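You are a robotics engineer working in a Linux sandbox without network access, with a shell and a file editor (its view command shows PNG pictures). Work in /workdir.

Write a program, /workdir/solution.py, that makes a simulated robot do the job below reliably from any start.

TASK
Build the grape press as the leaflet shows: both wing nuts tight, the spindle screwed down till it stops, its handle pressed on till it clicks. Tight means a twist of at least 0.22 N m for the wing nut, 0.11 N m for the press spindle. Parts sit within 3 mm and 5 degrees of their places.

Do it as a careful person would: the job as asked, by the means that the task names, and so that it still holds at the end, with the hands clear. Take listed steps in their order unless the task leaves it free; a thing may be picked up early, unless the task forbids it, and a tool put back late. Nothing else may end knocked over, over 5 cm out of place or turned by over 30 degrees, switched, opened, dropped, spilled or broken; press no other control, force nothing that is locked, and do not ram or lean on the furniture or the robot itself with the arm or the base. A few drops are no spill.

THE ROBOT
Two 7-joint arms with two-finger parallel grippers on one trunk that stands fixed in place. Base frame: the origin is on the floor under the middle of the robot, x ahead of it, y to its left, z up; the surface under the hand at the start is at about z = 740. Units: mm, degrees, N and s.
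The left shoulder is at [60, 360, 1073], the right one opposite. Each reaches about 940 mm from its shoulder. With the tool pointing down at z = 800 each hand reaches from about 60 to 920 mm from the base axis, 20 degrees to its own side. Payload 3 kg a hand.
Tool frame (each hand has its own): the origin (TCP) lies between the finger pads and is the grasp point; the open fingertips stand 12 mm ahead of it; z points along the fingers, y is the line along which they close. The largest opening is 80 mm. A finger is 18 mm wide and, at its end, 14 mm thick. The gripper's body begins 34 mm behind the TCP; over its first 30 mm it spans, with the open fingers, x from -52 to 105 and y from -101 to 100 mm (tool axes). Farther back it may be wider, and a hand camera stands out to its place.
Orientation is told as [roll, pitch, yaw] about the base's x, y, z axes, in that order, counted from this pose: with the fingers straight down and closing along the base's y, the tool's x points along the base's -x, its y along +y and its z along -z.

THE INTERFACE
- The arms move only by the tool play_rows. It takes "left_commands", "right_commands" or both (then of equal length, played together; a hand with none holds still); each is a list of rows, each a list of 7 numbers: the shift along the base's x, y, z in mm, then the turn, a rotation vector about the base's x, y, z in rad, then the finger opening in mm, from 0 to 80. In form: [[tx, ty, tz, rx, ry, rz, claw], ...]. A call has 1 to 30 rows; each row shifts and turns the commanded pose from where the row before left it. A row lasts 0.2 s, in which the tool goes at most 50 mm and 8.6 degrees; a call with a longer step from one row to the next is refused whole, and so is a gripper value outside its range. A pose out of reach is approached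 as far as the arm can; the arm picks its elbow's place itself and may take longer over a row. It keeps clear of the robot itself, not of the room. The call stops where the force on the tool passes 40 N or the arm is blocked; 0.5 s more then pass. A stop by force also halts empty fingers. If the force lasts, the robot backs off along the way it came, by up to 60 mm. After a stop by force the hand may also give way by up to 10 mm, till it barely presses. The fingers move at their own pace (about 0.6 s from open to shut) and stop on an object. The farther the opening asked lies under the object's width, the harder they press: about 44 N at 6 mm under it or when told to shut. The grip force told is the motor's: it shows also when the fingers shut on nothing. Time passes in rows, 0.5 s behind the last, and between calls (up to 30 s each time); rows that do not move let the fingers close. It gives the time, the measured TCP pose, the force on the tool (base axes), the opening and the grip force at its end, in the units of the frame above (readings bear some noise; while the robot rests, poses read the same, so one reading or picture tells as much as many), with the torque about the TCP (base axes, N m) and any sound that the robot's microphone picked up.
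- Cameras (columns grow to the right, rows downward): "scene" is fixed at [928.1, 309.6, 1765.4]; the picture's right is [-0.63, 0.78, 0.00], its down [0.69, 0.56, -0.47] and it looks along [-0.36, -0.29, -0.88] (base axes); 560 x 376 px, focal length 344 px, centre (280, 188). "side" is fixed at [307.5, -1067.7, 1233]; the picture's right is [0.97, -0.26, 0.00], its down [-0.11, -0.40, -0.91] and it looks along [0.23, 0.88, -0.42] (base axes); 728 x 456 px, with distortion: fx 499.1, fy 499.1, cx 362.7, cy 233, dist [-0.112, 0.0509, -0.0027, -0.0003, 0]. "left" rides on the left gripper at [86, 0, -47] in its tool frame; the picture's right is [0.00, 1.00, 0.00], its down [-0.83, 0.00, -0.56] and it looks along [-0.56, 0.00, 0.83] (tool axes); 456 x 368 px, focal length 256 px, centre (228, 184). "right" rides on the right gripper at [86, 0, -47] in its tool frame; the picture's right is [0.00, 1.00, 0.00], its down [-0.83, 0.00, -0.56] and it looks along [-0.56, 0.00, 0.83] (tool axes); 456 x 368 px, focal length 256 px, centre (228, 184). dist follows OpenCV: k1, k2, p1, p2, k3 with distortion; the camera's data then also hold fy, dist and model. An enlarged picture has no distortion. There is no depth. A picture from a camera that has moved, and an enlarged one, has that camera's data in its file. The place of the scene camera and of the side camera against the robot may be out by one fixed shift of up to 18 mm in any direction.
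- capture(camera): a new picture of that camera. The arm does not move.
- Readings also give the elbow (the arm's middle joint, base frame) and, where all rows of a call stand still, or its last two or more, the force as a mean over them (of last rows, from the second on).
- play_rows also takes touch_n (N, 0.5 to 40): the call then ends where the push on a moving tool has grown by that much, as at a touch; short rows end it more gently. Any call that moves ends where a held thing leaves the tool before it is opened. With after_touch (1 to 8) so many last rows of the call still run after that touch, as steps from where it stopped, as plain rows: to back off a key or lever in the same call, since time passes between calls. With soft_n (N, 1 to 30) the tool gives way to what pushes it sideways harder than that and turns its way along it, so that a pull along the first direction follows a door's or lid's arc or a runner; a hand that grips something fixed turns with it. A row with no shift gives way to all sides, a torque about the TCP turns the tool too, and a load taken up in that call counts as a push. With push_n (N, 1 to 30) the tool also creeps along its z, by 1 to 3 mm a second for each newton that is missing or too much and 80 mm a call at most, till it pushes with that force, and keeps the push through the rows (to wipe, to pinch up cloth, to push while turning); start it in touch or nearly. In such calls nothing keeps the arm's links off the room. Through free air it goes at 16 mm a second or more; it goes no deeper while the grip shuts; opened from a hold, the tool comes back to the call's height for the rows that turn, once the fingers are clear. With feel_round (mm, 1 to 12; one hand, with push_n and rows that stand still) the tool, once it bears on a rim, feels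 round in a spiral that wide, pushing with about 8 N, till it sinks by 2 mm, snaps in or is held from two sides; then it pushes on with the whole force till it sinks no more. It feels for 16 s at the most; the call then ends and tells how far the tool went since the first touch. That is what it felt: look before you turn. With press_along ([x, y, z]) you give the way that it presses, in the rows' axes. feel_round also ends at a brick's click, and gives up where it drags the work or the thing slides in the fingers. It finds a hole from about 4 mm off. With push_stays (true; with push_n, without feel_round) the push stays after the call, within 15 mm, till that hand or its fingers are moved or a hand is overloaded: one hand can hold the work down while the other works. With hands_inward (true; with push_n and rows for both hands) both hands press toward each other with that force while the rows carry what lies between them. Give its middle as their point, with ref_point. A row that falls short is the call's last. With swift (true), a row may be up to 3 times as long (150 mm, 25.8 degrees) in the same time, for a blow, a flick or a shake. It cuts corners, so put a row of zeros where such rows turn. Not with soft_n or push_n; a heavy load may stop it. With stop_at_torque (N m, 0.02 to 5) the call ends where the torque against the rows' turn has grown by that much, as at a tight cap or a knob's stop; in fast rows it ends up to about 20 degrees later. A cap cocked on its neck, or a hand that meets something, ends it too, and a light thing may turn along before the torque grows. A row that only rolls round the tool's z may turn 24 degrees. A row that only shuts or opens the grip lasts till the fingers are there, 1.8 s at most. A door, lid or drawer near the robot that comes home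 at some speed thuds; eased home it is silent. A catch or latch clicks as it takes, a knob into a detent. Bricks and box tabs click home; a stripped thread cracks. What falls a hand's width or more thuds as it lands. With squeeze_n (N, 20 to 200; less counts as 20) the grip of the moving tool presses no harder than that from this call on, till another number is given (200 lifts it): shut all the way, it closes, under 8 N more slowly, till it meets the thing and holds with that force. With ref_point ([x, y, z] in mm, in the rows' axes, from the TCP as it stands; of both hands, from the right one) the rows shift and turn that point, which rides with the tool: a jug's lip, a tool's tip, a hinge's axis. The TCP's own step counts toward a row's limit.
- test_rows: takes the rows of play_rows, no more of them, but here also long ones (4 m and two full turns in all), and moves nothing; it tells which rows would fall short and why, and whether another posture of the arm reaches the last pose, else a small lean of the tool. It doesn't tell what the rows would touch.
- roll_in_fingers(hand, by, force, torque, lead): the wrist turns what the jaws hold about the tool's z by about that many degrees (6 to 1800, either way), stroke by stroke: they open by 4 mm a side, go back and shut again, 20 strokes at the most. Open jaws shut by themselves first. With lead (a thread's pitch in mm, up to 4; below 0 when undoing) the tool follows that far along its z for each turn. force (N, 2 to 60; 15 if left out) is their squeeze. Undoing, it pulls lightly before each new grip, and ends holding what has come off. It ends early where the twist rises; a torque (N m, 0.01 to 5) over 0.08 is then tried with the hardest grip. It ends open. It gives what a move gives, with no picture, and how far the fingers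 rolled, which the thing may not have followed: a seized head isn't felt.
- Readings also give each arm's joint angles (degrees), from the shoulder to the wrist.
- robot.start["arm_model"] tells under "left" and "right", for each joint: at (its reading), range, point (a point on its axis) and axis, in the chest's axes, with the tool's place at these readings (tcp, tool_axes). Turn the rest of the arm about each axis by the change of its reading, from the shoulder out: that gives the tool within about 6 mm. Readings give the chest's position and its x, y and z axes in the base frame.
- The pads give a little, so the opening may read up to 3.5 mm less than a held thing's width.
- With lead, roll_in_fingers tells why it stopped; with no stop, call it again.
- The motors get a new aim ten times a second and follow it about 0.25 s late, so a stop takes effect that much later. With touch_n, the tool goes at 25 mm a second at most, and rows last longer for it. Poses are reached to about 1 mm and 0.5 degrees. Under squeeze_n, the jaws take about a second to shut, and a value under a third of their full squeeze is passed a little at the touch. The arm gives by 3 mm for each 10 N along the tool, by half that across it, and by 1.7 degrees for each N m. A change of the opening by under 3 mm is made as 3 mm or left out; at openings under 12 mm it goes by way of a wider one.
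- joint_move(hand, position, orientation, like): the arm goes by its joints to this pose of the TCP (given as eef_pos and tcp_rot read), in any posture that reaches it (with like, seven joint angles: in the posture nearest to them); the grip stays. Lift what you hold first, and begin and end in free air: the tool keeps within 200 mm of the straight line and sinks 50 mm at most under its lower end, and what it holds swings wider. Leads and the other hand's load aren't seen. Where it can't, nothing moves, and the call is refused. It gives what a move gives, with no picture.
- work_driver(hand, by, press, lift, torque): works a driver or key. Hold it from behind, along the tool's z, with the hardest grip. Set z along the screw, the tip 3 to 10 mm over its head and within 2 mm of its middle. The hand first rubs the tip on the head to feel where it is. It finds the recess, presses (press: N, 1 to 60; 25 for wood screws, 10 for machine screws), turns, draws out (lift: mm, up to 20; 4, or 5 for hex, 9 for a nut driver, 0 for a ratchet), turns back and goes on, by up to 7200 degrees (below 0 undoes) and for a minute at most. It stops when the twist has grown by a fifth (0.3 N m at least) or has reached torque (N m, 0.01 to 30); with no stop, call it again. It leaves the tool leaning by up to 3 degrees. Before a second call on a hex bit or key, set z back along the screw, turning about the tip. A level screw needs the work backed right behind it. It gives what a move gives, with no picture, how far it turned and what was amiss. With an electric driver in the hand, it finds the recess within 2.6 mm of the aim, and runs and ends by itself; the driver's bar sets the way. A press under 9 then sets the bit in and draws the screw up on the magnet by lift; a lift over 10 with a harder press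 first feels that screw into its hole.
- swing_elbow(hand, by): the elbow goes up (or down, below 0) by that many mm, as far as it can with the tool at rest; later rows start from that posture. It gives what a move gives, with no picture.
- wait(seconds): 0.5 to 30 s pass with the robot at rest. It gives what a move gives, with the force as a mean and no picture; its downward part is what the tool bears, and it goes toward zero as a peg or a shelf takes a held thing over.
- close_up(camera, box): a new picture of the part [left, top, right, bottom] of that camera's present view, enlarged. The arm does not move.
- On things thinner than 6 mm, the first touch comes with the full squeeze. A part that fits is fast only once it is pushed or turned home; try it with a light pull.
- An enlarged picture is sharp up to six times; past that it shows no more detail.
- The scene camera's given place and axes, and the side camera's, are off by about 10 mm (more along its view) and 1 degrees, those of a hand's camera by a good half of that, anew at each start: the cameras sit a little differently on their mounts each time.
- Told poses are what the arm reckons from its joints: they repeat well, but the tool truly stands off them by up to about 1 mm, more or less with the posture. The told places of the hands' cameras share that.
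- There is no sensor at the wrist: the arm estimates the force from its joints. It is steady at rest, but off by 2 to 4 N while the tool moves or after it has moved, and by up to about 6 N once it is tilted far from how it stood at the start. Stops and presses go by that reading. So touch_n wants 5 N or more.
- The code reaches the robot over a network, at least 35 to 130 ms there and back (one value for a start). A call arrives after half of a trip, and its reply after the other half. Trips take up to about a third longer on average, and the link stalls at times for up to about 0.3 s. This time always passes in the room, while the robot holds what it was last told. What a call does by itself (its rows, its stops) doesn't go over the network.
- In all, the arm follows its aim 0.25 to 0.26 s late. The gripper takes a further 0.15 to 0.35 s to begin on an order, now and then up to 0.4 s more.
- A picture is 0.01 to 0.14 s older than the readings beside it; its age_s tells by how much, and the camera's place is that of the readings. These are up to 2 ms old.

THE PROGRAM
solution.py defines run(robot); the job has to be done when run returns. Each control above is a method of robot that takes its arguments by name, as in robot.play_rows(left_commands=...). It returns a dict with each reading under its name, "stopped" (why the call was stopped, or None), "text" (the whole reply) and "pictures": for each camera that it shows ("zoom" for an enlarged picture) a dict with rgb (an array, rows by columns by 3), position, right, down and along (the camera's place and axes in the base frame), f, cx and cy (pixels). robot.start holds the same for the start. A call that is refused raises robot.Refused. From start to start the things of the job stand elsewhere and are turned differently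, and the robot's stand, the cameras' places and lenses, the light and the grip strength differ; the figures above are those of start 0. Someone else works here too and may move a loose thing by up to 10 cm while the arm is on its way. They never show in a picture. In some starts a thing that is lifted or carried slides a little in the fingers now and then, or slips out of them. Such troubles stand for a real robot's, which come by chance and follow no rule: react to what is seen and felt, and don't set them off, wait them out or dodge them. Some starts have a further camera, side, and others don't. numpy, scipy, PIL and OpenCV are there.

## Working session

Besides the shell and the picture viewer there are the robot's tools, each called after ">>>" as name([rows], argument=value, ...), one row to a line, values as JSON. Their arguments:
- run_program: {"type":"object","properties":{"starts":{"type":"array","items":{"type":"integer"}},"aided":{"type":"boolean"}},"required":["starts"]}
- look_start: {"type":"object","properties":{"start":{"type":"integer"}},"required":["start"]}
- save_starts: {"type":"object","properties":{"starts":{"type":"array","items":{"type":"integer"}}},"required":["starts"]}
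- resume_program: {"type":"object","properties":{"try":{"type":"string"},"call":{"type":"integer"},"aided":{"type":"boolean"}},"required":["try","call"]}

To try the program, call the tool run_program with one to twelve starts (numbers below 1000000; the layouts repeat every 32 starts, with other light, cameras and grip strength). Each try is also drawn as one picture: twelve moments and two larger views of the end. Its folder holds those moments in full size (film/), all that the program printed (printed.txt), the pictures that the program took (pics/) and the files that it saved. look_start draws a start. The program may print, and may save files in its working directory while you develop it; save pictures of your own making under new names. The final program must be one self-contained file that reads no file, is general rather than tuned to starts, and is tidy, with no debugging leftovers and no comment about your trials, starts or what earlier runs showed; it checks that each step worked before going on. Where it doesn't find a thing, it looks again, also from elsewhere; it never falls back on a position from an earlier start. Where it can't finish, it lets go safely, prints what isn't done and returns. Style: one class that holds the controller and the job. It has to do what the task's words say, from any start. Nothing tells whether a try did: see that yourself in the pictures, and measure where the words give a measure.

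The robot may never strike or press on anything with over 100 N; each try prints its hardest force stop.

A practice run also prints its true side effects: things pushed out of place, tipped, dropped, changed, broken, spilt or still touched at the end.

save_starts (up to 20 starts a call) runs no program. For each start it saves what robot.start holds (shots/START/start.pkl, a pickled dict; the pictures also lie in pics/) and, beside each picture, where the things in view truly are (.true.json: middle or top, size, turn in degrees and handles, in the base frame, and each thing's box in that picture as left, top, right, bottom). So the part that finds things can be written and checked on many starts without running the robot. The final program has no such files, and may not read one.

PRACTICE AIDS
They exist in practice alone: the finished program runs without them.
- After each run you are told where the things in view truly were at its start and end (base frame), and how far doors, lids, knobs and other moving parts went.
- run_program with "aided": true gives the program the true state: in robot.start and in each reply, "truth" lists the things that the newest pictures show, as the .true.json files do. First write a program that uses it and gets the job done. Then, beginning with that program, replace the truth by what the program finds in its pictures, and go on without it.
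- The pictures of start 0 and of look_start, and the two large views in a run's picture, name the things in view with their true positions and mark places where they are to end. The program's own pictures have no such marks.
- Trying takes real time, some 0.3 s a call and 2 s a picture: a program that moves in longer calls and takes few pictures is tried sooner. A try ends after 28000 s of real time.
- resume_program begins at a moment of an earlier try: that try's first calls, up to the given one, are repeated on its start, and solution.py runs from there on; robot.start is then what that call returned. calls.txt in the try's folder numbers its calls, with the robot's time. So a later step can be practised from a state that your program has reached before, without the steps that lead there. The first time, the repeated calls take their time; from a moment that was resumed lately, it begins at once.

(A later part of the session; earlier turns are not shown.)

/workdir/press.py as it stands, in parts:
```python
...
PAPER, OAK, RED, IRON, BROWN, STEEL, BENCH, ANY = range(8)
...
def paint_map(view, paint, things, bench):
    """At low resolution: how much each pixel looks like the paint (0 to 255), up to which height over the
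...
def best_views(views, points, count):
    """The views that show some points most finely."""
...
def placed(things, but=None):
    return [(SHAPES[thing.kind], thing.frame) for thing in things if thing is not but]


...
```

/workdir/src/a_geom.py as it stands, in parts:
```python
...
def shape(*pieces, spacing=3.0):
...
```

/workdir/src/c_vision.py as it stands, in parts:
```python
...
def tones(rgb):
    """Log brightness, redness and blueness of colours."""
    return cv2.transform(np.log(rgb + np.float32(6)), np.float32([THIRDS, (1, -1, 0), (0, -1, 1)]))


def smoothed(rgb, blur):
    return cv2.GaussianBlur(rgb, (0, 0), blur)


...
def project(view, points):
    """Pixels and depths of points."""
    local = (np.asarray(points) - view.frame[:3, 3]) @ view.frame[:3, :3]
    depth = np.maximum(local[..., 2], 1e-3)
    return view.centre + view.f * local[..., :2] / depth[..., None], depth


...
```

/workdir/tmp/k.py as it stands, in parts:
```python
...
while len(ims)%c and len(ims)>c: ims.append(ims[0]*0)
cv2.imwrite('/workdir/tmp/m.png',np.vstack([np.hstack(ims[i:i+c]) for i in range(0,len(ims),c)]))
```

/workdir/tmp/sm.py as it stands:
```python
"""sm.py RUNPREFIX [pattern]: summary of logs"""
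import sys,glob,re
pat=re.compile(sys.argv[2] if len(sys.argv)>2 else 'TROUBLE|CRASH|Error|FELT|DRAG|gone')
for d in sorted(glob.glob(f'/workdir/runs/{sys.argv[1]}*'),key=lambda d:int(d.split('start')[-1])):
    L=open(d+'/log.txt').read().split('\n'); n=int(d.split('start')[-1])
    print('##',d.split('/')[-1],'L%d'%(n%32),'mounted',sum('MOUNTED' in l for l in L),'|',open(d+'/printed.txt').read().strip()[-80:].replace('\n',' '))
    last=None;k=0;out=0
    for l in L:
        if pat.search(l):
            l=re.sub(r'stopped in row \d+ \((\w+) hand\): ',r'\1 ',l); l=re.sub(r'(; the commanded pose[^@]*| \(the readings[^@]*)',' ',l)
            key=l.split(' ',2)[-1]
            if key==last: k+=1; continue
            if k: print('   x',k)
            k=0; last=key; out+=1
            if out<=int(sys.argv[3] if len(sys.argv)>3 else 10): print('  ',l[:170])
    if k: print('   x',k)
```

>>> run_program(starts=[40,41,42,43,44,45,46,47])

```text
start 40: the program ran to its end; ended at 1442 s after 945 calls; force stops 1, the hardest at 40 N; side effects: none; picture: runs/028_start40/film.png
truly, at the start (base frame, mm): oak stave middle [370.0, -36.0, 787.0], turned 166.0 degrees; oak stave middle [415.0, 33.0, 787.0], turned 72.0 degrees; oak stave middle [435.0, -54.0, 787.0], turned -158.0 degrees; oak stave middle [343.0, 185.0, 787.0], turned 1.0 degrees; oak stave middle [612.0, 206.0, 787.0], turned -170.0 degrees; oak stave middle [505.0, 36.0, 787.0], turned 38.0 degrees; oak stave middle [369.0, 330.0, 787.0], turned -158.0 degrees; oak stave middle [642.0, 249.0, 787.0], turned -22.0 degrees; wooden ram middle [643.0, 99.0, 781.0], turned 175.0 degrees; iron hoop middle [754.0, -164.0, 748.0], turned 168.0 degrees; spacer sleeve middle [466.0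, -499.0, 758.0], turned 139.0 degrees; spacer sleeve middle [441.0, -150.0, 758.0], turned 0.0 degrees; oak crossbeam middle [355.0, -313.0, 752.0], turned 80.0 degrees; wing nut middle [568.0, -566.0, 750.0], turned -81.0 degrees; wing nut middle [337.0, -121.0, 750.0], turned 79.0 degrees; press spindle middle [681.0, -476.0, 751.0], turned -28.0 degrees
truly, at the end (base frame, mm): oak stave middle [583.0, -119.0, 829.0], turned 67.0 degrees; oak stave middle [490.0, -119.0, 829.0], turned -68.0 degrees; oak stave middle [518.0, -146.0, 829.0], turned 158.0 degrees; oak stave middle [583.0, -81.0, 830.0], turned -67.0 degrees; oak stave middle [556.0, -54.0, 829.0], turned 157.0 degrees; oak stave middle [556.0, -146.0, 829.0], turned -157.0 degrees; oak stave middle [491.0, -81.0, 829.0], turned 67.0 degrees; oak stave middle [517.0, -54.0, 829.0], turned -158.0 degrees; wooden ram middle [538.0, -100.0, 845.0], turned -156.0 degrees; iron hoop middle [536.0, -99.0, 869.0], turned -90.0 degrees; spacer sleeve middle [536.0, -2.0, 873.0], turned -143.0 degrees; spacer sleeve middle [537.0, -198.0, 873.0], turned -149.0 degrees; oak crossbeam middle [538.0, -101.0, 903.0], turned 90.0 degrees; wing nut middle [537.0, -2.0, 919.0], turned -104.0 degrees; wing nut middle [537.0, -198.0, 919.0], turned -112.0 degrees; press spindle middle [538.0, -101.0, 930.0], turned -45.0 degrees
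The press is built.

start 41: the program ran to its end; ended at 1176 s after 1124 calls; force stops 0; side effects: none; picture: runs/028_start41/film.png
truly, at the start (base frame, mm): oak stave middle [586.0, 424.0, 787.0], turned -163.0 degrees; oak stave middle [670.0, 405.0, 787.0], turned 97.0 degrees; oak stave middle [454.0, 333.0, 787.0], turned 36.0 degrees; oak stave middle [734.0, 129.0, 787.0], turned 12.0 degrees; oak stave middle [493.0, 52.0, 787.0], turned -18.0 degrees; oak stave middle [756.0, 318.0, 787.0], turned 144.0 degrees; oak stave middle [430.0, 281.0, 787.0], turned 45.0 degrees; oak stave middle [795.0, -40.0, 787.0], turned -16.0 degrees; wooden ram middle [722.0, 215.0, 781.0], turned 109.0 degrees; iron hoop middle [813.0, -247.0, 748.0], turned -34.0 degrees; spacer sleeve middle [745.0, 21.0, 758.0], turned -77.0 degrees; spacer sleeve middle [612.0, -270.0, 758.0], turned 128.0 degrees; oak crossbeam middle [455.0, -306.0, 752.0], turned 78.0 degrees; wing nut middle [498.0, -53.0, 750.0], turned -30.0 degrees; wing nut middle [629.0, -177.0, 750.0], turned 74.0 degrees; press spindle middle [716.0, -168.0, 751.0], turned -15.0 degrees
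truly, at the end (base frame, mm): oak stave middle [618.0, 46.0, 830.0], turned 22.0 degrees; oak stave middle [618.0, -46.0, 829.0], turned -22.0 degrees; oak stave middle [656.0, -46.0, 829.0], turned -157.0 degrees; oak stave middle [591.0, -20.0, 829.0], turned 112.0 degrees; oak stave middle [683.0, 19.0, 830.0], turned 113.0 degrees; oak stave middle [683.0, -19.0, 829.0], turned 67.0 degrees; oak stave middle [591.0, 19.0, 829.0], turned -112.0 degrees; oak stave middle [656.0, 46.0, 830.0], turned 158.0 degrees; wooden ram middle [637.0, 0.0, 845.0], turned -41.0 degrees; iron hoop middle [636.0, -2.0, 869.0], turned -90.0 degrees; spacer sleeve middle [637.0, -98.0, 873.0], turned 127.0 degrees; spacer sleeve middle [637.0, 97.0, 873.0], turned -24.0 degrees; oak crossbeam middle [637.0, -1.0, 903.0], turned 90.0 degrees; wing nut middle [498.0, -53.0, 750.0], turned -30.0 degrees; wing nut middle [629.0, -177.0, 750.0], turned 74.0 degrees; press spindle middle [716.0, -168.0, 752.0], turned -14.0 degrees
Not done: nut, spindle, handle

start 42: the program ran to its end; ended at 1500 s after 1055 calls; force stops 1, the hardest at 40 N; side effects: none; picture: runs/028_start42/film.png
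truly, at the start (base frame, mm): oak stave middle [552.0, 308.0, 787.0], turned 48.0 degrees; oak stave middle [720.0, 210.0, 787.0], turned -34.0 degrees; oak stave middle [462.0, 257.0, 799.0], turned 46.0 degrees; oak stave middle [340.0, 187.0, 747.0], turned -83.0 degrees; oak stave middle [468.0, 441.0, 787.0], turned 154.0 degrees; oak stave middle [513.0, 158.0, 787.0], turned -21.0 degrees; oak stave middle [621.0, 51.0, 787.0], turned -157.0 degrees; oak stave middle [683.0, -53.0, 787.0], turned 67.0 degrees; wooden ram middle [612.0, 193.0, 781.0], turned 126.0 degrees; iron hoop middle [549.0, -222.0, 748.0], turned -5.0 degrees; spacer sleeve middle [369.0, 5.0, 758.0], turned 159.0 degrees; spacer sleeve middle [701.0, -413.0, 758.0], turned 39.0 degrees; oak crossbeam middle [431.0, 28.0, 752.0], turned 91.0 degrees; wing nut middle [358.0, 111.0, 750.0], turned -81.0 degrees; wing nut middle [349.0, -60.0, 750.0], turned -94.0 degrees; press spindle middle [343.0, -251.0, 751.0], turned 114.0 degrees
truly, at the end (base frame, mm): oak stave middle [491.0, 19.0, 829.0], turned -112.0 degrees; oak stave middle [583.0, -20.0, 830.0], turned -112.0 degrees; oak stave middle [583.0, 19.0, 830.0], turned 112.0 degrees; oak stave middle [517.0, 46.0, 829.0], turned 22.0 degrees; oak stave middle [556.0, -46.0, 829.0], turned -157.0 degrees; oak stave middle [518.0, -46.0, 829.0], turned -23.0 degrees; oak stave middle [556.0, 46.0, 829.0], turned 158.0 degrees; oak stave middle [491.0, -19.0, 829.0], turned 112.0 degrees; wooden ram middle [536.0, 0.0, 845.0], turned -23.0 degrees; iron hoop middle [537.0, 0.0, 869.0], turned 90.0 degrees; spacer sleeve middle [537.0, 98.0, 873.0], turned 9.0 degrees; spacer sleeve middle [537.0, -99.0, 873.0], turned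 -111.0 degrees; oak crossbeam middle [536.0, 0.0, 903.0], turned 90.0 degrees; wing nut middle [537.0, -98.0, 919.0], turned 162.0 degrees; wing nut middle [537.0, 98.0, 919.0], turned 86.0 degrees; press spindle middle [536.0, 0.0, 930.0], turned 30.0 degrees
The press is built.

start 43: the program ran to its end; ended at 1902 s after 1295 calls; force stops 0; side effects: none; picture: runs/028_start43/film.png
truly, at the start (base frame, mm): oak stave middle [600.0, 213.0, 787.0], turned -179.0 degrees; oak stave middle [527.0, 342.0, 747.0], turned -91.0 degrees; oak stave middle [517.0, 219.0, 787.0], turned 81.0 degrees; oak stave middle [403.0, 185.0, 787.0], turned -61.0 degrees; oak stave middle [538.0, 431.0, 747.0], turned 105.0 degrees; oak stave middle [444.0, 478.0, 787.0], turned 27.0 degrees; oak stave middle [582.0, 271.0, 787.0], turned 155.0 degrees; oak stave middle [601.0, 155.0, 787.0], turned -124.0 degrees; wooden ram middle [633.0, 2.0, 781.0], turned -24.0 degrees; iron hoop middle [568.0, -190.0, 748.0], turned -3.0 degrees; spacer sleeve middle [459.0, -81.0, 758.0], turned 31.0 degrees; spacer sleeve middle [360.0, -350.0, 758.0], turned 54.0 degrees; oak crossbeam middle [326.0, -169.0, 752.0], turned -98.0 degrees; wing nut middle [443.0, -318.0, 750.0], turned -6.0 degrees; wing nut middle [332.0, 88.0, 750.0], turned 15.0 degrees; press spindle middle [620.0, -95.0, 751.0], turned -126.0 degrees
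truly, at the end (base frame, mm): oak stave middle [441.0, 31.0, 829.0], turned -68.0 degrees; oak stave middle [468.0, 96.0, 829.0], turned 22.0 degrees; oak stave middle [506.0, 96.0, 830.0], turned -23.0 degrees; oak stave middle [532.0, 69.0, 830.0], turned -68.0 degrees; oak stave middle [468.0, 4.0, 829.0], turned 157.0 degrees; oak stave middle [441.0, 69.0, 830.0], turned 67.0 degrees; oak stave middle [532.0, 31.0, 830.0], turned 68.0 degrees; oak stave middle [506.0, 4.0, 830.0], turned -157.0 degrees; wooden ram middle [487.0, 50.0, 845.0], turned -158.0 degrees; iron hoop middle [484.0, 50.0, 869.0], turned 89.0 degrees; spacer sleeve middle [487.0, 148.0, 873.0], turned 142.0 degrees; spacer sleeve middle [487.0, -49.0, 873.0], turned -22.0 degrees; oak crossbeam middle [486.0, 49.0, 903.0], turned -90.0 degrees; wing nut middle [487.0, -48.0, 919.0], turned -171.0 degrees; wing nut middle [487.0, 148.0, 919.0], turned -164.0 degrees; press spindle middle [486.0, 49.0, 930.0], turned -30.0 degrees
The press is built.

start 44: the program ran to its end; ended at 1480 s after 954 calls; force stops 0; side effects: none; picture: runs/028_start44/film.png
truly, at the start (base frame, mm): oak stave middle [487.0, 290.0, 787.0], turned 162.0 degrees; oak stave middle [430.0, 104.0, 787.0], turned 140.0 degrees; oak stave middle [406.0, 162.0, 787.0], turned 107.0 degrees; oak stave middle [483.0, -210.0, 787.0], turned -7.0 degrees; oak stave middle [763.0, 89.0, 787.0], turned -138.0 degrees; oak stave middle [532.0, -4.0, 787.0], turned 3.0 degrees; oak stave middle [464.0, 248.0, 787.0], turned 169.0 degrees; oak stave middle [695.0, 42.0, 747.0], turned 93.0 degrees; wooden ram middle [470.0, -105.0, 781.0], turned 104.0 degrees; iron hoop middle [747.0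, -326.0, 748.0], turned 15.0 degrees; spacer sleeve middle [733.0, -616.0, 758.0], turned 57.0 degrees; spacer sleeve middle [694.0, -497.0, 758.0], turned 78.0 degrees; oak crossbeam middle [382.0, -381.0, 752.0], turned -91.0 degrees; wing nut middle [525.0, -343.0, 750.0], turned 94.0 degrees; wing nut middle [452.0, -507.0, 750.0], turned -177.0 degrees; press spindle middle [732.0, -398.0, 758.0], turned -92.0 degrees
truly, at the end (base frame, mm): oak stave middle [606.0, -196.0, 829.0], turned 23.0 degrees; oak stave middle [541.0, -131.0, 829.0], turned -113.0 degrees; oak stave middle [633.0, -131.0, 829.0], turned 113.0 degrees; oak stave middle [606.0, -104.0, 829.0], turned 157.0 degrees; oak stave middle [541.0, -169.0, 829.0], turned 113.0 degrees; oak stave middle [633.0, -169.0, 830.0], turned -112.0 degrees; oak stave middle [568.0, -104.0, 829.0], turned -158.0 degrees; oak stave middle [568.0, -196.0, 829.0], turned 158.0 degrees; wooden ram middle [586.0, -150.0, 845.0], turned -46.0 degrees; iron hoop middle [587.0, -150.0, 869.0], turned 90.0 degrees; spacer sleeve middle [587.0, -52.0, 873.0], turned 69.0 degrees; spacer sleeve middle [586.0, -248.0, 873.0], turned -98.0 degrees; oak crossbeam middle [587.0, -150.0, 903.0], turned -90.0 degrees; wing nut middle [587.0, -52.0, 919.0], turned 160.0 degrees; wing nut middle [587.0, -248.0, 919.0], turned 156.0 degrees; press spindle middle [587.0, -150.0, 930.0], turned 45.0 degrees
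The press is built.

start 45: the program ran to its end; ended at 1287 s after 908 calls; force stops 0; side effects: none; picture: runs/028_start45/film.png
truly, at the start (base frame, mm): oak stave middle [557.0, 191.0, 787.0], turned -41.0 degrees; oak stave middle [436.0, 61.0, 787.0], turned -166.0 degrees; oak stave middle [624.0, 179.0, 787.0], turned 3.0 degrees; oak stave middle [551.0, 259.0, 787.0], turned 41.0 degrees; oak stave middle [565.0, 331.0, 787.0], turned -50.0 degrees; oak stave middle [382.0, 157.0, 787.0], turned -26.0 degrees; oak stave middle [383.0, 287.0, 787.0], turned 171.0 degrees; oak stave middle [504.0, 67.0, 787.0], turned 22.0 degrees; wooden ram middle [670.0, -91.0, 781.0], turned -63.0 degrees; iron hoop middle [698.0, -259.0, 748.0], turned 7.0 degrees; spacer sleeve middle [363.0, -92.0, 758.0], turned 91.0 degrees; spacer sleeve middle [555.0, -570.0, 758.0], turned -175.0 degrees; oak crossbeam middle [413.0, -236.0, 752.0], turned 107.0 degrees; wing nut middle [604.0, -396.0, 750.0], turned -71.0 degrees; wing nut middle [383.0, -472.0, 750.0], turned -147.0 degrees; press spindle middle [776.0, -184.0, 751.0], turned -3.0 degrees
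truly, at the end (base frame, mm): oak stave middle [583.0, -81.0, 829.0], turned -67.0 degrees; oak stave middle [518.0, -54.0, 829.0], turned -157.0 degrees; oak stave middle [491.0, -81.0, 829.0], turned -113.0 degrees; oak stave middle [556.0, -54.0, 829.0], turned -23.0 degrees; oak stave middle [583.0, -119.0, 829.0], turned -113.0 degrees; oak stave middle [491.0, -119.0, 829.0], turned 112.0 degrees; oak stave middle [556.0, -146.0, 830.0], turned 22.0 degrees; oak stave middle [518.0, -147.0, 829.0], turned -22.0 degrees; wooden ram middle [537.0, -100.0, 845.0], turned -138.0 degrees; iron hoop middle [537.0, -101.0, 869.0], turned 90.0 degrees; spacer sleeve middle [537.0, -199.0, 873.0], turned -60.0 degrees; spacer sleeve middle [537.0, -2.0, 873.0], turned 31.0 degrees; oak crossbeam middle [537.0, -101.0, 903.0], turned -90.0 degrees; wing nut middle [537.0, -2.0, 919.0], turned -109.0 degrees; wing nut middle [537.0, -198.0, 919.0], turned -99.0 degrees; press spindle middle [537.0, -101.0, 930.0], turned -15.0 degrees
The press is built.

start 46: the program ran to its end; ended at 1274 s after 863 calls; force stops 0; side effects: none; picture: runs/028_start46/film.png
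truly, at the start (base frame, mm): oak stave middle [399.0, 427.0, 787.0], turned -58.0 degrees; oak stave middle [616.0, 375.0, 752.0], turned -61.0 degrees; oak stave middle [676.0, 40.0, 787.0], turned 87.0 degrees; oak stave middle [502.0, 368.0, 799.0], turned 28.0 degrees; oak stave middle [677.0, 257.0, 787.0], turned -115.0 degrees; oak stave middle [364.0, 177.0, 787.0], turned -85.0 degrees; oak stave middle [723.0, 136.0, 787.0], turned 132.0 degrees; oak stave middle [548.0, 499.0, 787.0], turned 37.0 degrees; wooden ram middle [683.0, 405.0, 781.0], turned 53.0 degrees; iron hoop middle [739.0, -162.0, 748.0], turned -36.0 degrees; spacer sleeve middle [459.0, 144.0, 758.0], turned -35.0 degrees; spacer sleeve middle [688.0, -352.0, 758.0], turned -131.0 degrees; oak crossbeam middle [438.0, -319.0, 752.0], turned -93.0 degrees; wing nut middle [562.0, -94.0, 750.0], turned -89.0 degrees; wing nut middle [504.0, -227.0, 750.0], turned -158.0 degrees; press spindle middle [603.0, -405.0, 751.0], turned -124.0 degrees
truly, at the end (base frame, mm): oak stave middle [606.0, 4.0, 829.0], turned 22.0 degrees; oak stave middle [568.0, 4.0, 829.0], turned 157.0 degrees; oak stave middle [633.0, 31.0, 829.0], turned 68.0 degrees; oak stave middle [568.0, 96.0, 829.0], turned -158.0 degrees; oak stave middle [541.0, 69.0, 829.0], turned -112.0 degrees; oak stave middle [633.0, 69.0, 829.0], turned -68.0 degrees; oak stave middle [541.0, 31.0, 829.0], turned 113.0 degrees; oak stave middle [606.0, 96.0, 829.0], turned -22.0 degrees; wooden ram middle [587.0, 50.0, 845.0], turned 83.0 degrees; iron hoop middle [587.0, 50.0, 869.0], turned -90.0 degrees; spacer sleeve middle [587.0, 148.0, 873.0], turned 169.0 degrees; spacer sleeve middle [587.0, -48.0, 873.0],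 turned 79.0 degrees; oak crossbeam middle [587.0, 50.0, 903.0], turned -90.0 degrees; wing nut middle [587.0, 148.0, 919.0], turned 159.0 degrees; wing nut middle [587.0, -48.0, 919.0], turned 165.0 degrees; press spindle middle [587.0, 50.0, 930.0], turned -45.0 degrees
The press is built.

start 47: the program ran to its end; ended at 1698 s after 1230 calls; force stops 0; side effects: none; picture: runs/028_start47/film.png
truly, at the start (base frame, mm): oak stave middle [427.0, 40.0, 787.0], turned 137.0 degrees; oak stave middle [326.0, 83.0, 787.0], turned 87.0 degrees; oak stave middle [655.0, 42.0, 787.0], turned 95.0 degrees; oak stave middle [679.0, -45.0, 787.0], turned 109.0 degrees; oak stave middle [700.0, 117.0, 787.0], turned 151.0 degrees; oak stave middle [306.0, -40.0, 787.0], turned 93.0 degrees; oak stave middle [567.0, 328.0, 787.0], turned 102.0 degrees; oak stave middle [576.0, 197.0, 787.0], turned -159.0 degrees; wooden ram middle [609.0, 118.0, 781.0], turned -93.0 degrees; iron hoop middle [736.0, -301.0, 748.0], turned 38.0 degrees; spacer sleeve middle [360.0, -404.0, 758.0], turned -162.0 degrees; spacer sleeve middle [343.0, -125.0, 758.0], turned -89.0 degrees; oak crossbeam middle [410.0, -210.0, 752.0], turned 88.0 degrees; wing nut middle [337.0, -255.0, 750.0], turned -166.0 degrees; wing nut middle [436.0, -524.0, 750.0], turned -45.0 degrees; press spindle middle [802.0, -276.0, 759.0], turned 110.0 degrees
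truly, at the end (base frame, mm): oak stave middle [491.0, -81.0, 829.0], turned -112.0 degrees; oak stave middle [556.0, -146.0, 829.0], turned 22.0 degrees; oak stave middle [518.0, -146.0, 829.0], turned 157.0 degrees; oak stave middle [491.0, -119.0, 829.0], turned 112.0 degrees; oak stave middle [518.0, -54.0, 830.0], turned -158.0 degrees; oak stave middle [557.0, -54.0, 829.0], turned 157.0 degrees; oak stave middle [583.0, -120.0, 829.0], turned 67.0 degrees; oak stave middle [583.0, -81.0, 829.0], turned -68.0 degrees; wooden ram middle [536.0, -100.0, 845.0], turned 118.0 degrees; iron hoop middle [538.0, -101.0, 869.0], turned 90.0 degrees; spacer sleeve middle [537.0, -2.0, 873.0], turned 121.0 degrees; spacer sleeve middle [537.0, -198.0, 873.0], turned -90.0 degrees; oak crossbeam middle [537.0, -101.0, 903.0], turned 90.0 degrees; wing nut middle [537.0, -198.0, 919.0], turned 160.0 degrees; wing nut middle [537.0, -2.0, 919.0], turned 168.0 degrees; press spindle middle [537.0, -101.0, 930.0], turned -141.0 degrees
The press is built.
```

```bash
cd /workdir && python tmp/sm.py 028 'TROUBLE|CRASH|FELT|DRAG|gone' 14
```

```text
## 028_start40 L8 mounted 17 | The press is built.
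   442 581 TROUBLE right the held thing left the tool @move_part>lift_off
   603 825 FELT beam left -0.0 d[-0.2 -0.3 -0.1|-1.1 -0.1 -0.5] F [ 1.4  2.6 -0.1]
   645 892 FELT nut left -0.6 d[0.2 0.0 -1.6|0.0 -0.3 -0.3] F [0.8 2.  1.3]
   896 1375 TROUBLE the spindle is not tight @screw_home>step
## 028_start41 L9 mounted 13 | Not done: nut, spindle, handle
   552 665 TROUBLE right the held thing left the tool @move_part>lift_off
## 028_start42 L10 mounted 17 | The press is built.
   166 142 plan beam (431.1 28.3 740.0 y-89.0 t0.0) right lean 0 slide [-23.   9.   0.] DRAG
   204 211 plan beam (428.8 29.8 740.0 y90.6 t0.0) left lean 0 slide [-23.   9.   0.] DRAG
   651 851 TROUBLE the nut is not where it was @move_part>confirm
   695 890 TROUBLE left the held thing left the tool @move_part>travel
   970 1355 FELT spindle left -0.0 d[-1.6 -2.1 -0.1|-0.8 1.2 0.2] F [-0.8 -0.5  3.1]
## 028_start43 L11 mounted 17 | The press is built.
   391 517 TROUBLE the fingers missed the stave @move_part>move_part
   424 544 gone stave (478.4 343.6 749.5 y-1.5 t89.3) 0.00
   436 564 TROUBLE the stave is not where it was @move_part>move_part
   615 830 TROUBLE the ram is not where it was @move_part>confirm
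   656 864 TROUBLE the ram is not where it was @move_part>move_part
   837 1135 FELT beam left 2.2 d[-0.0 -1.3 1.3|-0.5 0.3 0.6] F [1.9 0.3 1.6]
   1034 1496 TROUBLE the nut has caught on something @move_part>move_part
   1036 1499 TROUBLE left the held thing left the tool @put>travel
   1223 1818 TROUBLE left the held thing left the tool @move_part>travel
## 028_start44 L12 mounted 17 | The press is built.
## 028_start45 L13 mounted 17 | The press is built.
   759 1081 TROUBLE the spindle has caught on something @move_part>move_part
## 028_start46 L14 mounted 17 | The press is built.
## 028_start47 L15 mounted 17 | The press is built.
   608 790 FELT beam left -0.3 d[-1.5 -1.3 -0.3|1.9 0.1 -0.4] F [-0.1  2.9  4.5]
   633 838 TROUBLE the fingers missed the nut @move_part>move_part
   667 868 gone nut (436.3 -524.7 740.0 y-44.8 t0.0) 0.03
   1040 1409 TROUBLE the spindle has slipped @move_part>pick
```

```bash
cd /workdir && for s in 40 42 43 44 45 46 47; do echo "# $s"; grep -hE "tighten|turned|sprang|height|press |seated (spindle|handle)|put (spindle|handle)" runs/028_start$s/log.txt | cut -d' ' -f1,3- | cut -c1-150; done | head -120
```

```text
# 40
657 height nut 0.76 d[0.2 -0.2 -0.7|0.0 0.0 -0.0] over 7.3 first 0.76
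711 tighten 0.24/0.21 0.29/0.26 0.41/0.20 0.59/0.59 0.59/0.52 gap 15.8
711 turned 2159 tight True
712 sprang d[0.0 -0.1 0.0|0.0 0.0 0.1] Tz 0.52 -> -0.17
715 height nut 0.62 d[-0.4 -0.1 0.2|0.0 0.0 -146.1] over 0.2 first 0.31
758 height nut 0.71 d[-0.0 -0.2 -0.5|0.0 0.0 0.3] over 7.5 first 0.71
811 tighten 0.12/0.14 0.47/0.59 0.71/0.74 0.71/0.84 gap 15.5
811 turned 2167 tight True
812 sprang d[0.0 0.0 -0.1|0.1 0.1 -0.2] Tz 0.84 -> 0.01
815 height nut 0.55 d[-0.2 0.1 0.3|0.0 0.0 33.5] over 0.3 first 0.24
847 put spindle d[-0.8 0.5 0.1|0.2 0.3 -0.2] F [-2.2 -2.4  6.7]
853 seated spindle 0.51 len 230 d[0.1 -0.1 -1.0|-0.2 -0.1 0.0]
857 height spindle 0.68 d[0.6 -0.9 -2.1|0.0 0.0 0.0] over 14.2 first 0.68
886 tighten 0.24/0.12 0.24/0.04 0.29/-0.09 0.88/0.76 gap 26.4
888 turned 1617 tight False
892 tighten 0.53/0.55 0.24/0.24 0.18/0.29 0.12/0.15 gap 26.4
893 sprang d[-0.1 -0.1 -0.1|0.0 0.0 0.0] Tz 0.15 -> -0.09
896 height spindle 0.61 d[0.4 -0.2 -0.8|0.0 0.0 0.0] over -0.8 first 0.61
901 height spindle 0.60 d[-0.0 -0.9 -0.5|0.0 0.0 0.0] over -1.3 first 0.60
908 tighten 0.06/0.09 0.35/0.35 0.53/0.38 gap 27.0
908 turned 16 tight True
909 sprang d[0.0 -0.0 -0.1|-0.0 -0.0 -1.1] Tz 0.38 -> -0.06
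912 height spindle 0.64 d[-0.1 -0.7 -1.3|0.0 0.0 0.0] over -1.3 first 0.64
930 put handle d[-0.4 0.2 -0.1|0.1 -0.2 0.0] F [1.  2.5 4.8]
935 seated handle 0.63 len 346 d[-0.0 -0.8 -0.7|0.3 -0.0 -0.1]
938 press d[0.1 -0.2 2.3|-0.1 -0.1 -0.3] F [-3.   0.3  4.3] 
939 press d[-0.0 -0.0 2.2|-0.1 -0.3 -0.3] F [-2.4 -0.2  8. ] 
940 press d[0.2 0.1 2.1|-0.0 -0.3 -0.3] F [-2.9  0.5 12.1] 
941 press d[0.1 0.5 1.9|-0.1 -0.3 -0.3] F [-4.  -1.8 15.9] 
942 press d[-0.2 0.1 1.0|-0.1 -0.3 -0.3] F [-4.5 -0.8 18.3] snap
# 42
765 height nut 0.76 d[-0.0 -0.3 -0.1|0.0 0.0 0.3] over 7.9 first 0.76
822 tighten 0.24/0.45 0.59/0.71 0.71/0.69 gap 15.9
822 turned 2164 tight True
823 sprang d[-0.1 0.0 -0.1|0.0 0.0 0.2] Tz 0.69 -> 0.22
826 height nut 0.68 d[-0.1 -0.4 0.8|0.0 0.0 34.4] over 0.8 first 0.31
860 height nut 0.67 d[0.1 -0.2 -0.3|0.0 0.0 0.0] over 7.7 first 0.67
910 tighten -0.06/-0.06 0.06/0.24 0.00/0.01 0.00/-0.11 0.12/-0.01 0.06/0.22 0.06/0.09 0.12/0.02 -0.00/0.17 0.12/0.23 0.06/0.14 0.18/0.13 -0.12/0.23 ga
929 tighten 0.35/0.49 0.35/0.39 0.53/0.50 0.59/0.52 0.76/0.82 gap 15.7
929 turned 2164 tight True
930 sprang d[-0.0 0.0 0.0|0.1 -0.1 -1.6] Tz 0.82 -> 0.13
933 height nut 0.55 d[0.3 -0.1 0.1|0.0 0.0 33.7] over 0.1 first 0.31
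966 put spindle d[0.3 0.2 11.7|0.2 -0.3 0.1] F [-1.2  0.4  0.2]
967 put spindle d[0.5 0.3 11.7|0.2 -0.3 0.1] F [-1.3  0.1  0.3]
971 put spindle d[-0.0 -0.0 -0.0|-0.1 0.1 -0.0] F [-2.2  0.6 10.4]
977 seated spindle 0.26 len 200 d[-0.1 0.2 -0.3|0.0 -0.0 0.0]
981 height spindle 0.59 d[-0.2 0.2 -1.4|0.0 0.0 0.0] over 14.9 first 0.59
1005 tighten 0.06/0.19 0.06/0.18 -0.06/0.13 -0.00/0.23 gap 27.0
1012 tighten 0.18/0.25 0.71/0.71 0.59/0.50 gap 27.0
1012 turned 1397 tight True
1013 sprang d[0.0 0.0 -0.1|-0.0 0.0 -1.0] Tz 0.5 -> 0.04
1016 height spindle 0.47 d[-0.1 0.3 -1.0|0.0 0.0 0.0] over -1.0 first 0.47
1039 put handle d[0.1 -0.1 0.1|-0.1 0.1 0.0] F [-0.7 -0.1  6.1]
1044 seated handle 0.71 len 346 d[-0.2 0.1 0.3|0.2 0.0 0.0]
1048 press d[0.0 0.0 2.1|0.3 -0.0 0.0] F [-0.4  0.5  4.9] 
1049 press d[0.1 -0.2 2.0|0.3 -0.1 0.0] F [-0.8  1.2  8.5] 
1050 press d[0.1 0.0 1.9|0.2 -0.0 0.0] F [-2.5 -1.1 12.9] 
1051 press d[0.1 0.0 1.9|0.3 -0.1 0.0] F [-2.9 -0.3 16.4] 
1052 press d[0.1 0.0 1.8|0.3 -0.2 0.0] F [-4.  -1.2 20.5] 
1053 press d[-0.2 0.3 0.8|0.3 -0.1 0.0] F [-5.7 -2.2 23. ] snap
# 43
886 height nut 0.69 d[0.2 -0.5 -1.1|0.0 0.0 0.1] over 6.9 first 0.69
940 tighten 0.47/0.44 0.47/0.41 0.47/0.69 0.71/0.84 gap 15.5
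940 turned 2159 tight True
941 sprang d[-0.0 -0.0 0.0|0.0 -0.0 -1.5] Tz 0.84 -> 0.06
944 height nut 0.54 d[-0.1 0.3 0.8|0.0 0.0 -147.2] over 0.8 first 0.29
1079 height nut 0.72 d[-0.0 -0.5 -0.4|0.0 0.0 -0.1] over 6.8 first 0.72
1136 tighten 0.35/0.31 0.47/0.68 0.41/0.73 gap 15.3
1136 turned 2153 tight True
1137 sprang d[-0.1 0.1 -0.1|0.0 0.0 0.0] Tz 0.73 -> 0.12
1140 height nut 0.69 d[-0.0 -0.5 -0.4|0.0 0.0 32.8] over -0.4 first 0.36
1168 put spindle d[-1.0 1.6 0.8|0.1 0.2 0.1] F [-3.7 -2.   6.4]
1173 seated spindle 0.41 len 217 d[-0.8 -0.2 -0.3|-0.1 0.0 0.0]
1177 height spindle 0.56 d[0.5 -1.1 -1.1|0.0 0.0 0.0] over 15.2 first 0.56
1204 tighten 0.59/0.49 0.88/0.76 gap 27.0
1204 turned 1420 tight True
1205 sprang d[-0.0 0.0 -0.1|0.0 -0.0 -1.0] Tz 0.76 -> 0.24
1208 height spindle 0.59 d[-0.8 -1.5 -1.6|0.0 0.0 0.0] over -1.6 first 0.59
1281 put handle d[0.0 1.0 -0.8|0.1 -0.0 -0.1] F [-0.9 -1.5  1.3]
1285 seated handle 0.61 len 353 d[-0.5 -1.0 -0.8|0.4 -0.0 0.0]
1289 press d[0.2 0.8 2.1|-0.2 -0.1 0.2] F [-0.5 -1.4  4.9] 
1290 press d[0.2 0.9 2.0|-0.2 -0.1 0.2] F [-1.8 -3.   9.2] 
1291 press d[0.2 1.1 2.0|-0.2 -0.1 0.2] F [-2.9 -4.1 13.4] 
1292 press d[0.0 1.1 1.1|-0.2 -0.1 0.2] F [-4.2 -3.3 15.8] snap
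# 44
669 height nut 0.77 d[0.7 0.4 -0.5|0.0 0.0 -0.1] over 7.5 first 0.77
727 tighten 0.35/0.34 0.47/0.16 0.88/0.72 1.12/0.75 gap 16.0
727 turned 2171 tight True
728 sprang d[-0.3 0.0 -1.0|0.0 -0.0 -1.6] Tz 0.75 -> -0.03
731 height nut 0.68 d[0.5 0.4 0.5|0.0 0.0 -145.5] over 0.5 first 0.26
758 height nut 0.82 d[0.6 0.4 -0.6|0.0 0.0 -0.2] over 7.4 first 0.82
815 tighten 0.71/0.29 0.82/0.73 0.94/0.88 gap 16.3
815 turned 2167 tight True
816 sprang d[-0.0 -0.1 -0.0|0.0 0.0 -1.5] Tz 0.88 -> 0.01
819 height nut 0.67 d[0.6 0.1 0.5|0.0 0.0 35.0] over 0.5 first 0.26
855 put spindle d[-0.2 0.0 -1.5|-0.2 0.0 0.1] F [-2.7  0.4  2.3]
861 seated spindle 0.72 len 123 d[0.5 -0.4 -3.1|-0.2 0.2 -0.1]
877 height spindle 0.67 d[-0.0 0.6 -0.5|0.0 0.0 0.0] over 13.9 first 0.67
885 tighten 0.06/0.20 -0.12/0.12 -0.06/0.21 -0.06/0.13 gap 26.5
908 tighten 0.06/0.03 0.24/-0.04 0.06/-0.05 0.12/0.04 gap 26.2
917 tighten 0.18/0.05 0.29/0.27 0.41/0.40 gap 26.9
917 turned 1410 tight True
918 sprang d[0.0 0.0 -0.1|0.0 -0.0 -0.5] Tz 0.4 -> 0.01
921 height spindle 0.70 d[0.6 0.6 -1.1|0.0 0.0 0.0] over -1.1 first 0.70
939 put handle d[0.2 0.6 -0.6|0.1 -0.1 0.2] F [ 1.  -1.6  2.6]
944 seated handle 0.70 len 348 d[0.5 0.5 -0.1|0.1 0.0 0.3]
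947 press d[0.5 -0.0 1.9|0.2 -0.1 0.4] F [ 1.  -1.4  3.8] 
948 press d[0.8 0.2 1.8|0.2 -0.2 0.4] F [ 0.3 -1.8  7.6] 
949 press d[0.9 0.4 1.8|0.2 -0.2 0.4] F [-1.3 -2.4 11.6] 
950 press d[0.9 0.3 1.7|0.2 -0.3 0.4] F [-1.3 -1.3 15.2] 
951 press d[0.4 0.4 1.0|0.2 -0.2 0.4] F [-2.4 -1.2 17.6] snap
# 45
555 height nut 0.75 d[0.3 -0.5 0.6|0.0 0.0 0.1] over 8.6 first 0.75
609 tighten 0.29/-0.13 0.35/0.24 0.76/0.41 0.71/0.46 gap 16.1
609 turned 2165 tight True
610 sprang d[0.1 -0.2 -1.2|-0.0 -0.0 -1.1] Tz 0.46 -> -0.09
613 height nut 0.58 d[-0.4 0.0 1.2|0.0 0.0 -145.5] over 1.2 first 0.28
643 height nut 0.75 d[0.0 -0.1 0.6|0.0 0.0 -0.0] over 8.6 first 0.75
704 tighten 0.35/0.04 0.29/0.02 0.59/0.28 0.65/0.30 0.76/0.29 0.88/0.52 0.88/0.51 gap 16.2
```

```bash
cd /workdir && awk '$1>=535' runs/028_start41/log.txt | cut -c1-170 | head -40; echo; grep -E "found|gone" runs/028_start41/log.txt | cut -c1-120 | head -40; grep -h "passed 40\|40 N" runs/028_start4[02]/trace.txt | cut -c1-330
```

```text
535 635 put ram d[0.8 0.3 0.5|-0.3 -0.0 0.4] F [ 0.8 -0.4  3.2]
540 639 seated ram 0.69 len 385 d[0.1 -0.1 0.7|-0.4 0.1 0.0]
540 639 MOUNTED ram
540 639 plan hoop (813.5 -247.9 740.0 y145.9 t0.0) right lean 8 slide [0. 0. 0.] w8 /8 to (637.1 -1.3 861.0 y90.0 t0.0) cost 7
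547 656 confirm hoop 0.89 d[0.0 0.5 -0.0|0.0 -0.0 0.1] far 0.89 d[0.0 0.5 -0.0|-0.0 -0.0 0.1]
552 665 TROUBLE stopped in row 4 (right hand): the held thing left the tool; the commanded pose is now the measured one @move_part>lift_off
584 688 found hoop (810.8 -254.4 740.0 y146.2 t0.0) 0.78 
584 688 plan hoop (810.8 -254.4 740.0 y146.2 t0.0) right lean 8 slide [0. 0. 0.] w8 /8 to (637.1 -1.3 861.0 y90.0 t0.0) cost 5
587 697 confirm hoop 0.90 d[-0.1 0.5 -0.0|0.0 0.0 0.0] far 0.90 d[-0.1 0.5 -0.0|0.0 0.0 0.0]
594 706 hold hoop 0.83 len 128 d[-0.1 -0.5 -0.0|0.1 0.2 -0.0] gap 7.8
599 712 hold hoop 0.83 len 150 d[-0.2 0.2 -0.1|0.1 0.1 -0.1] gap 7.8
600 712 seat base 0.76 len 1838 d[0.2 0.7 0.8|0.0 0.0 0.1]
602 714 put hoop d[-0.4 -0.7 -1.0|-0.2 -0.2 0.3] F [ 1.  -0.4  2.6]
607 718 seated hoop 0.82 len 242 d[-0.3 -0.6 -0.2|0.1 0.2 -0.2]
607 718 MOUNTED hoop
607 718 plan sleeve (612.0 -270.9 740.0 y0.0 t0.0) right lean 0 slide [0. 0. 0.] w23 /0 to (637.1 96.7 861.0 y-150.0 t0.0) cost 6
610 732 confirm sleeve 0.67 d[-0.2 0.2 0.0|0.0 0.0 -0.4] far 0.68 d[-0.2 0.2 0.0|0.0 0.0 -2.0]
617 740 hold sleeve 0.68 len 178 d[-0.1 -0.0 -0.2|-0.0 0.1 0.0] gap 22.2
623 750 hold sleeve 0.71 len 178 d[0.4 0.1 0.0|-0.1 -0.1 -0.0] gap 22.2
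624 750 seat base 0.63 len 1591 d[0.2 0.8 1.1|0.0 0.0 -0.0]
626 755 put sleeve d[-1.1 -0.7 0.2|0.2 -0.1 -0.0] F [ 1.1  1.5 -1.2]
630 758 seated sleeve 0.73 len 169 d[-0.2 0.1 0.2|-0.1 -0.1 0.0]
630 758 MOUNTED sleeve
630 758 plan sleeve (551.0 -222.1 740.0 y-0.0 t0.0) right lean 0 slide [0. 0. 0.] w23 /0 to (637.0 -99.3 861.0 y-150.0 t0.0) cost 7
633 768 confirm sleeve 0.64 d[-0.0 -0.0 0.0|0.0 0.0 -0.3] far 0.64 d[-0.0 -0.0 0.0|0.0 0.0 -1.8]
639 775 hold sleeve 0.64 len 145 d[-0.3 -0.0 -0.2|0.0 -0.3 0.0] gap 20.7
644 782 hold sleeve 0.71 len 145 d[-0.1 -0.2 -0.0|0.1 -0.1 0.0] gap 20.7
646 782 seat base 0.67 len 1394 d[-0.1 0.3 0.4|0.0 0.0 0.1]
648 787 put sleeve d[-0.4 -0.4 0.5|-0.1 -0.1 -0.0] F [1.2 3.4 0.5]
652 790 seated sleeve 0.73 len 166 d[0.1 1.3 0.2|-0.1 -0.0 0.0]
652 790 MOUNTED sleeve
652 790 plan beam (455.2 -306.9 740.0 y78.4 t0.0) left lean 0 slide [0. 0. 0.] w34 /0 to (637.1 -1.3 890.5 y90.0 t0.0) cost 2
658 811 confirm beam 0.50 d[-0.2 -0.1 0.0|0.0 0.0 -0.0] far 0.51 d[-0.2 -0.1 0.0|0.0 0.0 -0.0]
664 820 hold beam 0.82 len 287 d[0.2 0.3 -0.5|-0.0 -0.4 -0.0] gap 34.0
668 825 hold beam 0.79 len 285 d[-0.1 -0.2 0.1|0.0 0.0 -0.0] gap 34.0
669 825 seat base 0.43 len 212 d[-0.3 -0.5 0.2|0.0 0.0 0.0]
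671 828 put beam d[0.4 0.3 0.6|-0.1 0.1 -0.2] F [-2.4  0.5  6.1]
675 833 seated beam 0.74 len 420 d[0.0 -0.3 0.6|-0.3 0.2 -0.3]
675 833 MOUNTED beam

171 150 found stave (734.2 127.3 740.0 y11.6 t0.0) 0.69 
171 150 found stave (795.1 -40.9 740.0 y164.6 t0.0) 0.74 
171 150 found stave (493.1 50.8 740.0 y-17.7 t0.0) 0.74 
171 150 found beam (455.2 -306.9 740.0 y78.4 t0.0) 0.76 
171 150 found stave (670.4 403.6 740.0 y-83.5 t0.0) 0.72 
171 150 found stave (756.3 316.4 740.0 y144.2 t0.0) 0.72 
171 150 found stave (430.2 279.9 740.0 y-135.3 t0.0) 0.72 
171 150 found stave (454.3 331.9 740.0 y-143.4 t0.0) 0.69 
171 150 found stave (586.4 422.7 740.0 y16.9 t0.0) 0.72 
171 150 found ram (722.1 213.8 740.0 y0.0 t0.0) 0.60 
171 150 found sleeve (744.5 19.6 740.0 y-0.0 t0.0) 0.52 
171 150 found sleeve (612.0 -270.9 740.0 y0.0 t0.0) 0.49 
171 150 found handle (536.6 -443.7 740.9 y-88.1 t0.8) 0.76 free
171 150 found hoop (813.5 -247.9 740.0 y145.9 t0.0) 0.75 
171 150 found stand (667.1 -385.9 741.4 y180.0 t0.1) 0.67 free
171 150 found rack (567.2 279.8 740.0 y89.9 t0.0) 0.50 
171 150 found spindle (741.8 -135.1 746.6 y-127.2 t83.4) 0.44 
584 688 found hoop (810.8 -254.4 740.0 y146.2 t0.0) 0.78 
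535 713.6 play_rows {'right_commands': 2, 'touch_n': 7} | [677.0, -334.1, 752.7] [0.0, -0.3, -82.5] F[0.5, 0.8, 0.0] T[-0.29, 0.03, -0.1] gap 20.8 J[20, 43, -17, 109, 22, 31, 71] | stopped in row 2 (right hand): the force on the tool passed its limit at 40 N (the readings are from after the stop); the commanded pose is now the m
172 186.8 play_rows {'right_commands': 14, 'push_n': 10} | [419.6, 29.6, 776.3] [-0.1, 0.1, 90.1] F[-1.1, 0.8, 1.4] T[-0.06, -0.06, 0.1] gap 10.0 J[37, 29, 9, 130, -12, 22, -34] | stopped in row 11 (right hand): the force on the tool passed its limit at 40 N (the readings are from after the stop); the commanded pose is now the m
```

```bash
cd /workdir && ls runs/028_start41/kept | grep -E "every|round"; cat tmp/loadS.py; cat > tmp/n41.py <<'E'
from loadS import *
import glob
f=sorted(glob.glob('/workdir/runs/028_start41/kept/*_everywhere.pkl'),key=lambda f:int(f.split('/')[-1].split('_')[0]))[0]
views,more,things=pickle.load(open(f,'rb'))
ims=[]
for p in [(498,-53,750),(629,-177,750)]:
    for v in best_views(views,np.array([p],float),6):
        u=project(v,np.array(p,float))[0].astype(int); 
        pad=cv2.copyMakeBorder(v.rgb,60,60,60,60,cv2.BORDER_CONSTANT)
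        c=pad[u[1]:u[1]+120,u[0]:u[0]+120]
        pm,sc=paint_map(v,STEEL,placed(things),np.array([[0,-900],[1500,900.]]))
        pm=cv2.copyMakeBorder(cv2.resize(pm,v.rgb.shape[1::-1]),60,60,60,60,cv2.BORDER_CONSTANT)[u[1]:u[1]+120,u[0]:u[0]+120]
        ims.append(cv2.resize(np.vstack([c[...,::-1],np.repeat(pm[...,:1],3,2)]),None,fx=1.7,fy=1.7))
        print(v.bench.round(2), (tones(smoothed(v.rgb,1))-v.bench)[u[1],u[0]].round(2))
cv2.imwrite('/workdir/tmp/m.png',np.vstack([np.hstack(ims[:6]),np.hstack(ims[6:])]))
E
cd tmp && python n41.py
```

```text
1121_everywhere.pkl
297_everywhere.pkl
584_round.pkl
707_round.pkl
833_everywhere.pkl
962_everywhere.pkl
992_round.pkl
import sys; sys.path.insert(0,'/workdir')
from dev import *
from press import *
import time,json
def truth(n):
    T={}
    for c in('scene','left','right','side'):
        f=f'/workdir/shots/{n}/pics/000_{c}.true.json'
        if os.path.exists(f):
            for t in json.load(open(f))['things']: T[tuple(t['centre'])]=t
    names={'oak stave':'stave','wooden ram':'ram','iron hoop':'hoop','spacer sleeve':'sleeve','oak crossbeam':'beam','wing nut':'nut','press spindle':'spindle','cross handle':'handle'}
    return [Item(kind=names[t['name']],centre=np.array(t['centre']),yaw=t['yaw'],tilt=t['tilt']) for t in T.values()]
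def prep(n):
    f=f'/workdir/data/prep{n}.pkl'
    if os.path.exists(f): return pickle.load(open(f,'rb'))
    S=pickle.load(open(f'/workdir/data/survey{n}.pkl','rb')); out=[]; base={}
    for h in HANDS:
        C=[v for c in S['calib'] for v in c if v.hand==h]; W=[s for s in S['stops'] if s[0].hand==h]
        tint=bench_tint([dict(rgb=v[0].rgb) for v in W])
        W=[mosaic(s[0],s[1:]) for s in W]
        for v in C+W: v.bench[1:]=tint; v.screens=[(FINGERS[s],v.tool@shift(0,s*v.gap/2,0)) for s in(-1,1)]
        r=calibrate(C+W,shift(*S['B'][:2],740)); base[h]=r.frame
        print(n,h,show(r.frame),'%.2f'%r.score)
        out+=W+C[::2]
    pickle.dump((out,base),open(f,'wb'))
    return out,base
[ 5.3   0.1  -0.27] [-1.34  0.18 -0.16]
[ 5.13  0.15 -0.24] [-0.71  0.04 -0.02]
[ 5.33  0.1  -0.27] [-0.84  0.11 -0.03]
[ 5.26  0.1  -0.27] [-1.23  0.13 -0.08]
[ 5.41  0.1  -0.27] [-0.9   0.13 -0.06]
[ 5.25  0.15 -0.24] [-1.07  0.08 -0.07]
[ 5.26  0.1  -0.27] [-1.26  0.19 -0.12]
[ 5.36  0.1  -0.27] [-1.16  0.12 -0.06]
[ 5.3   0.1  -0.27] [-1.12  0.14 -0.05]
[ 5.42  0.1  -0.27] [-0.78  0.06 -0.04]
[ 5.4   0.1  -0.27] [-1.33  0.15 -0.23]
[ 5.33  0.1  -0.27] [-0.89  0.14 -0.06]
```

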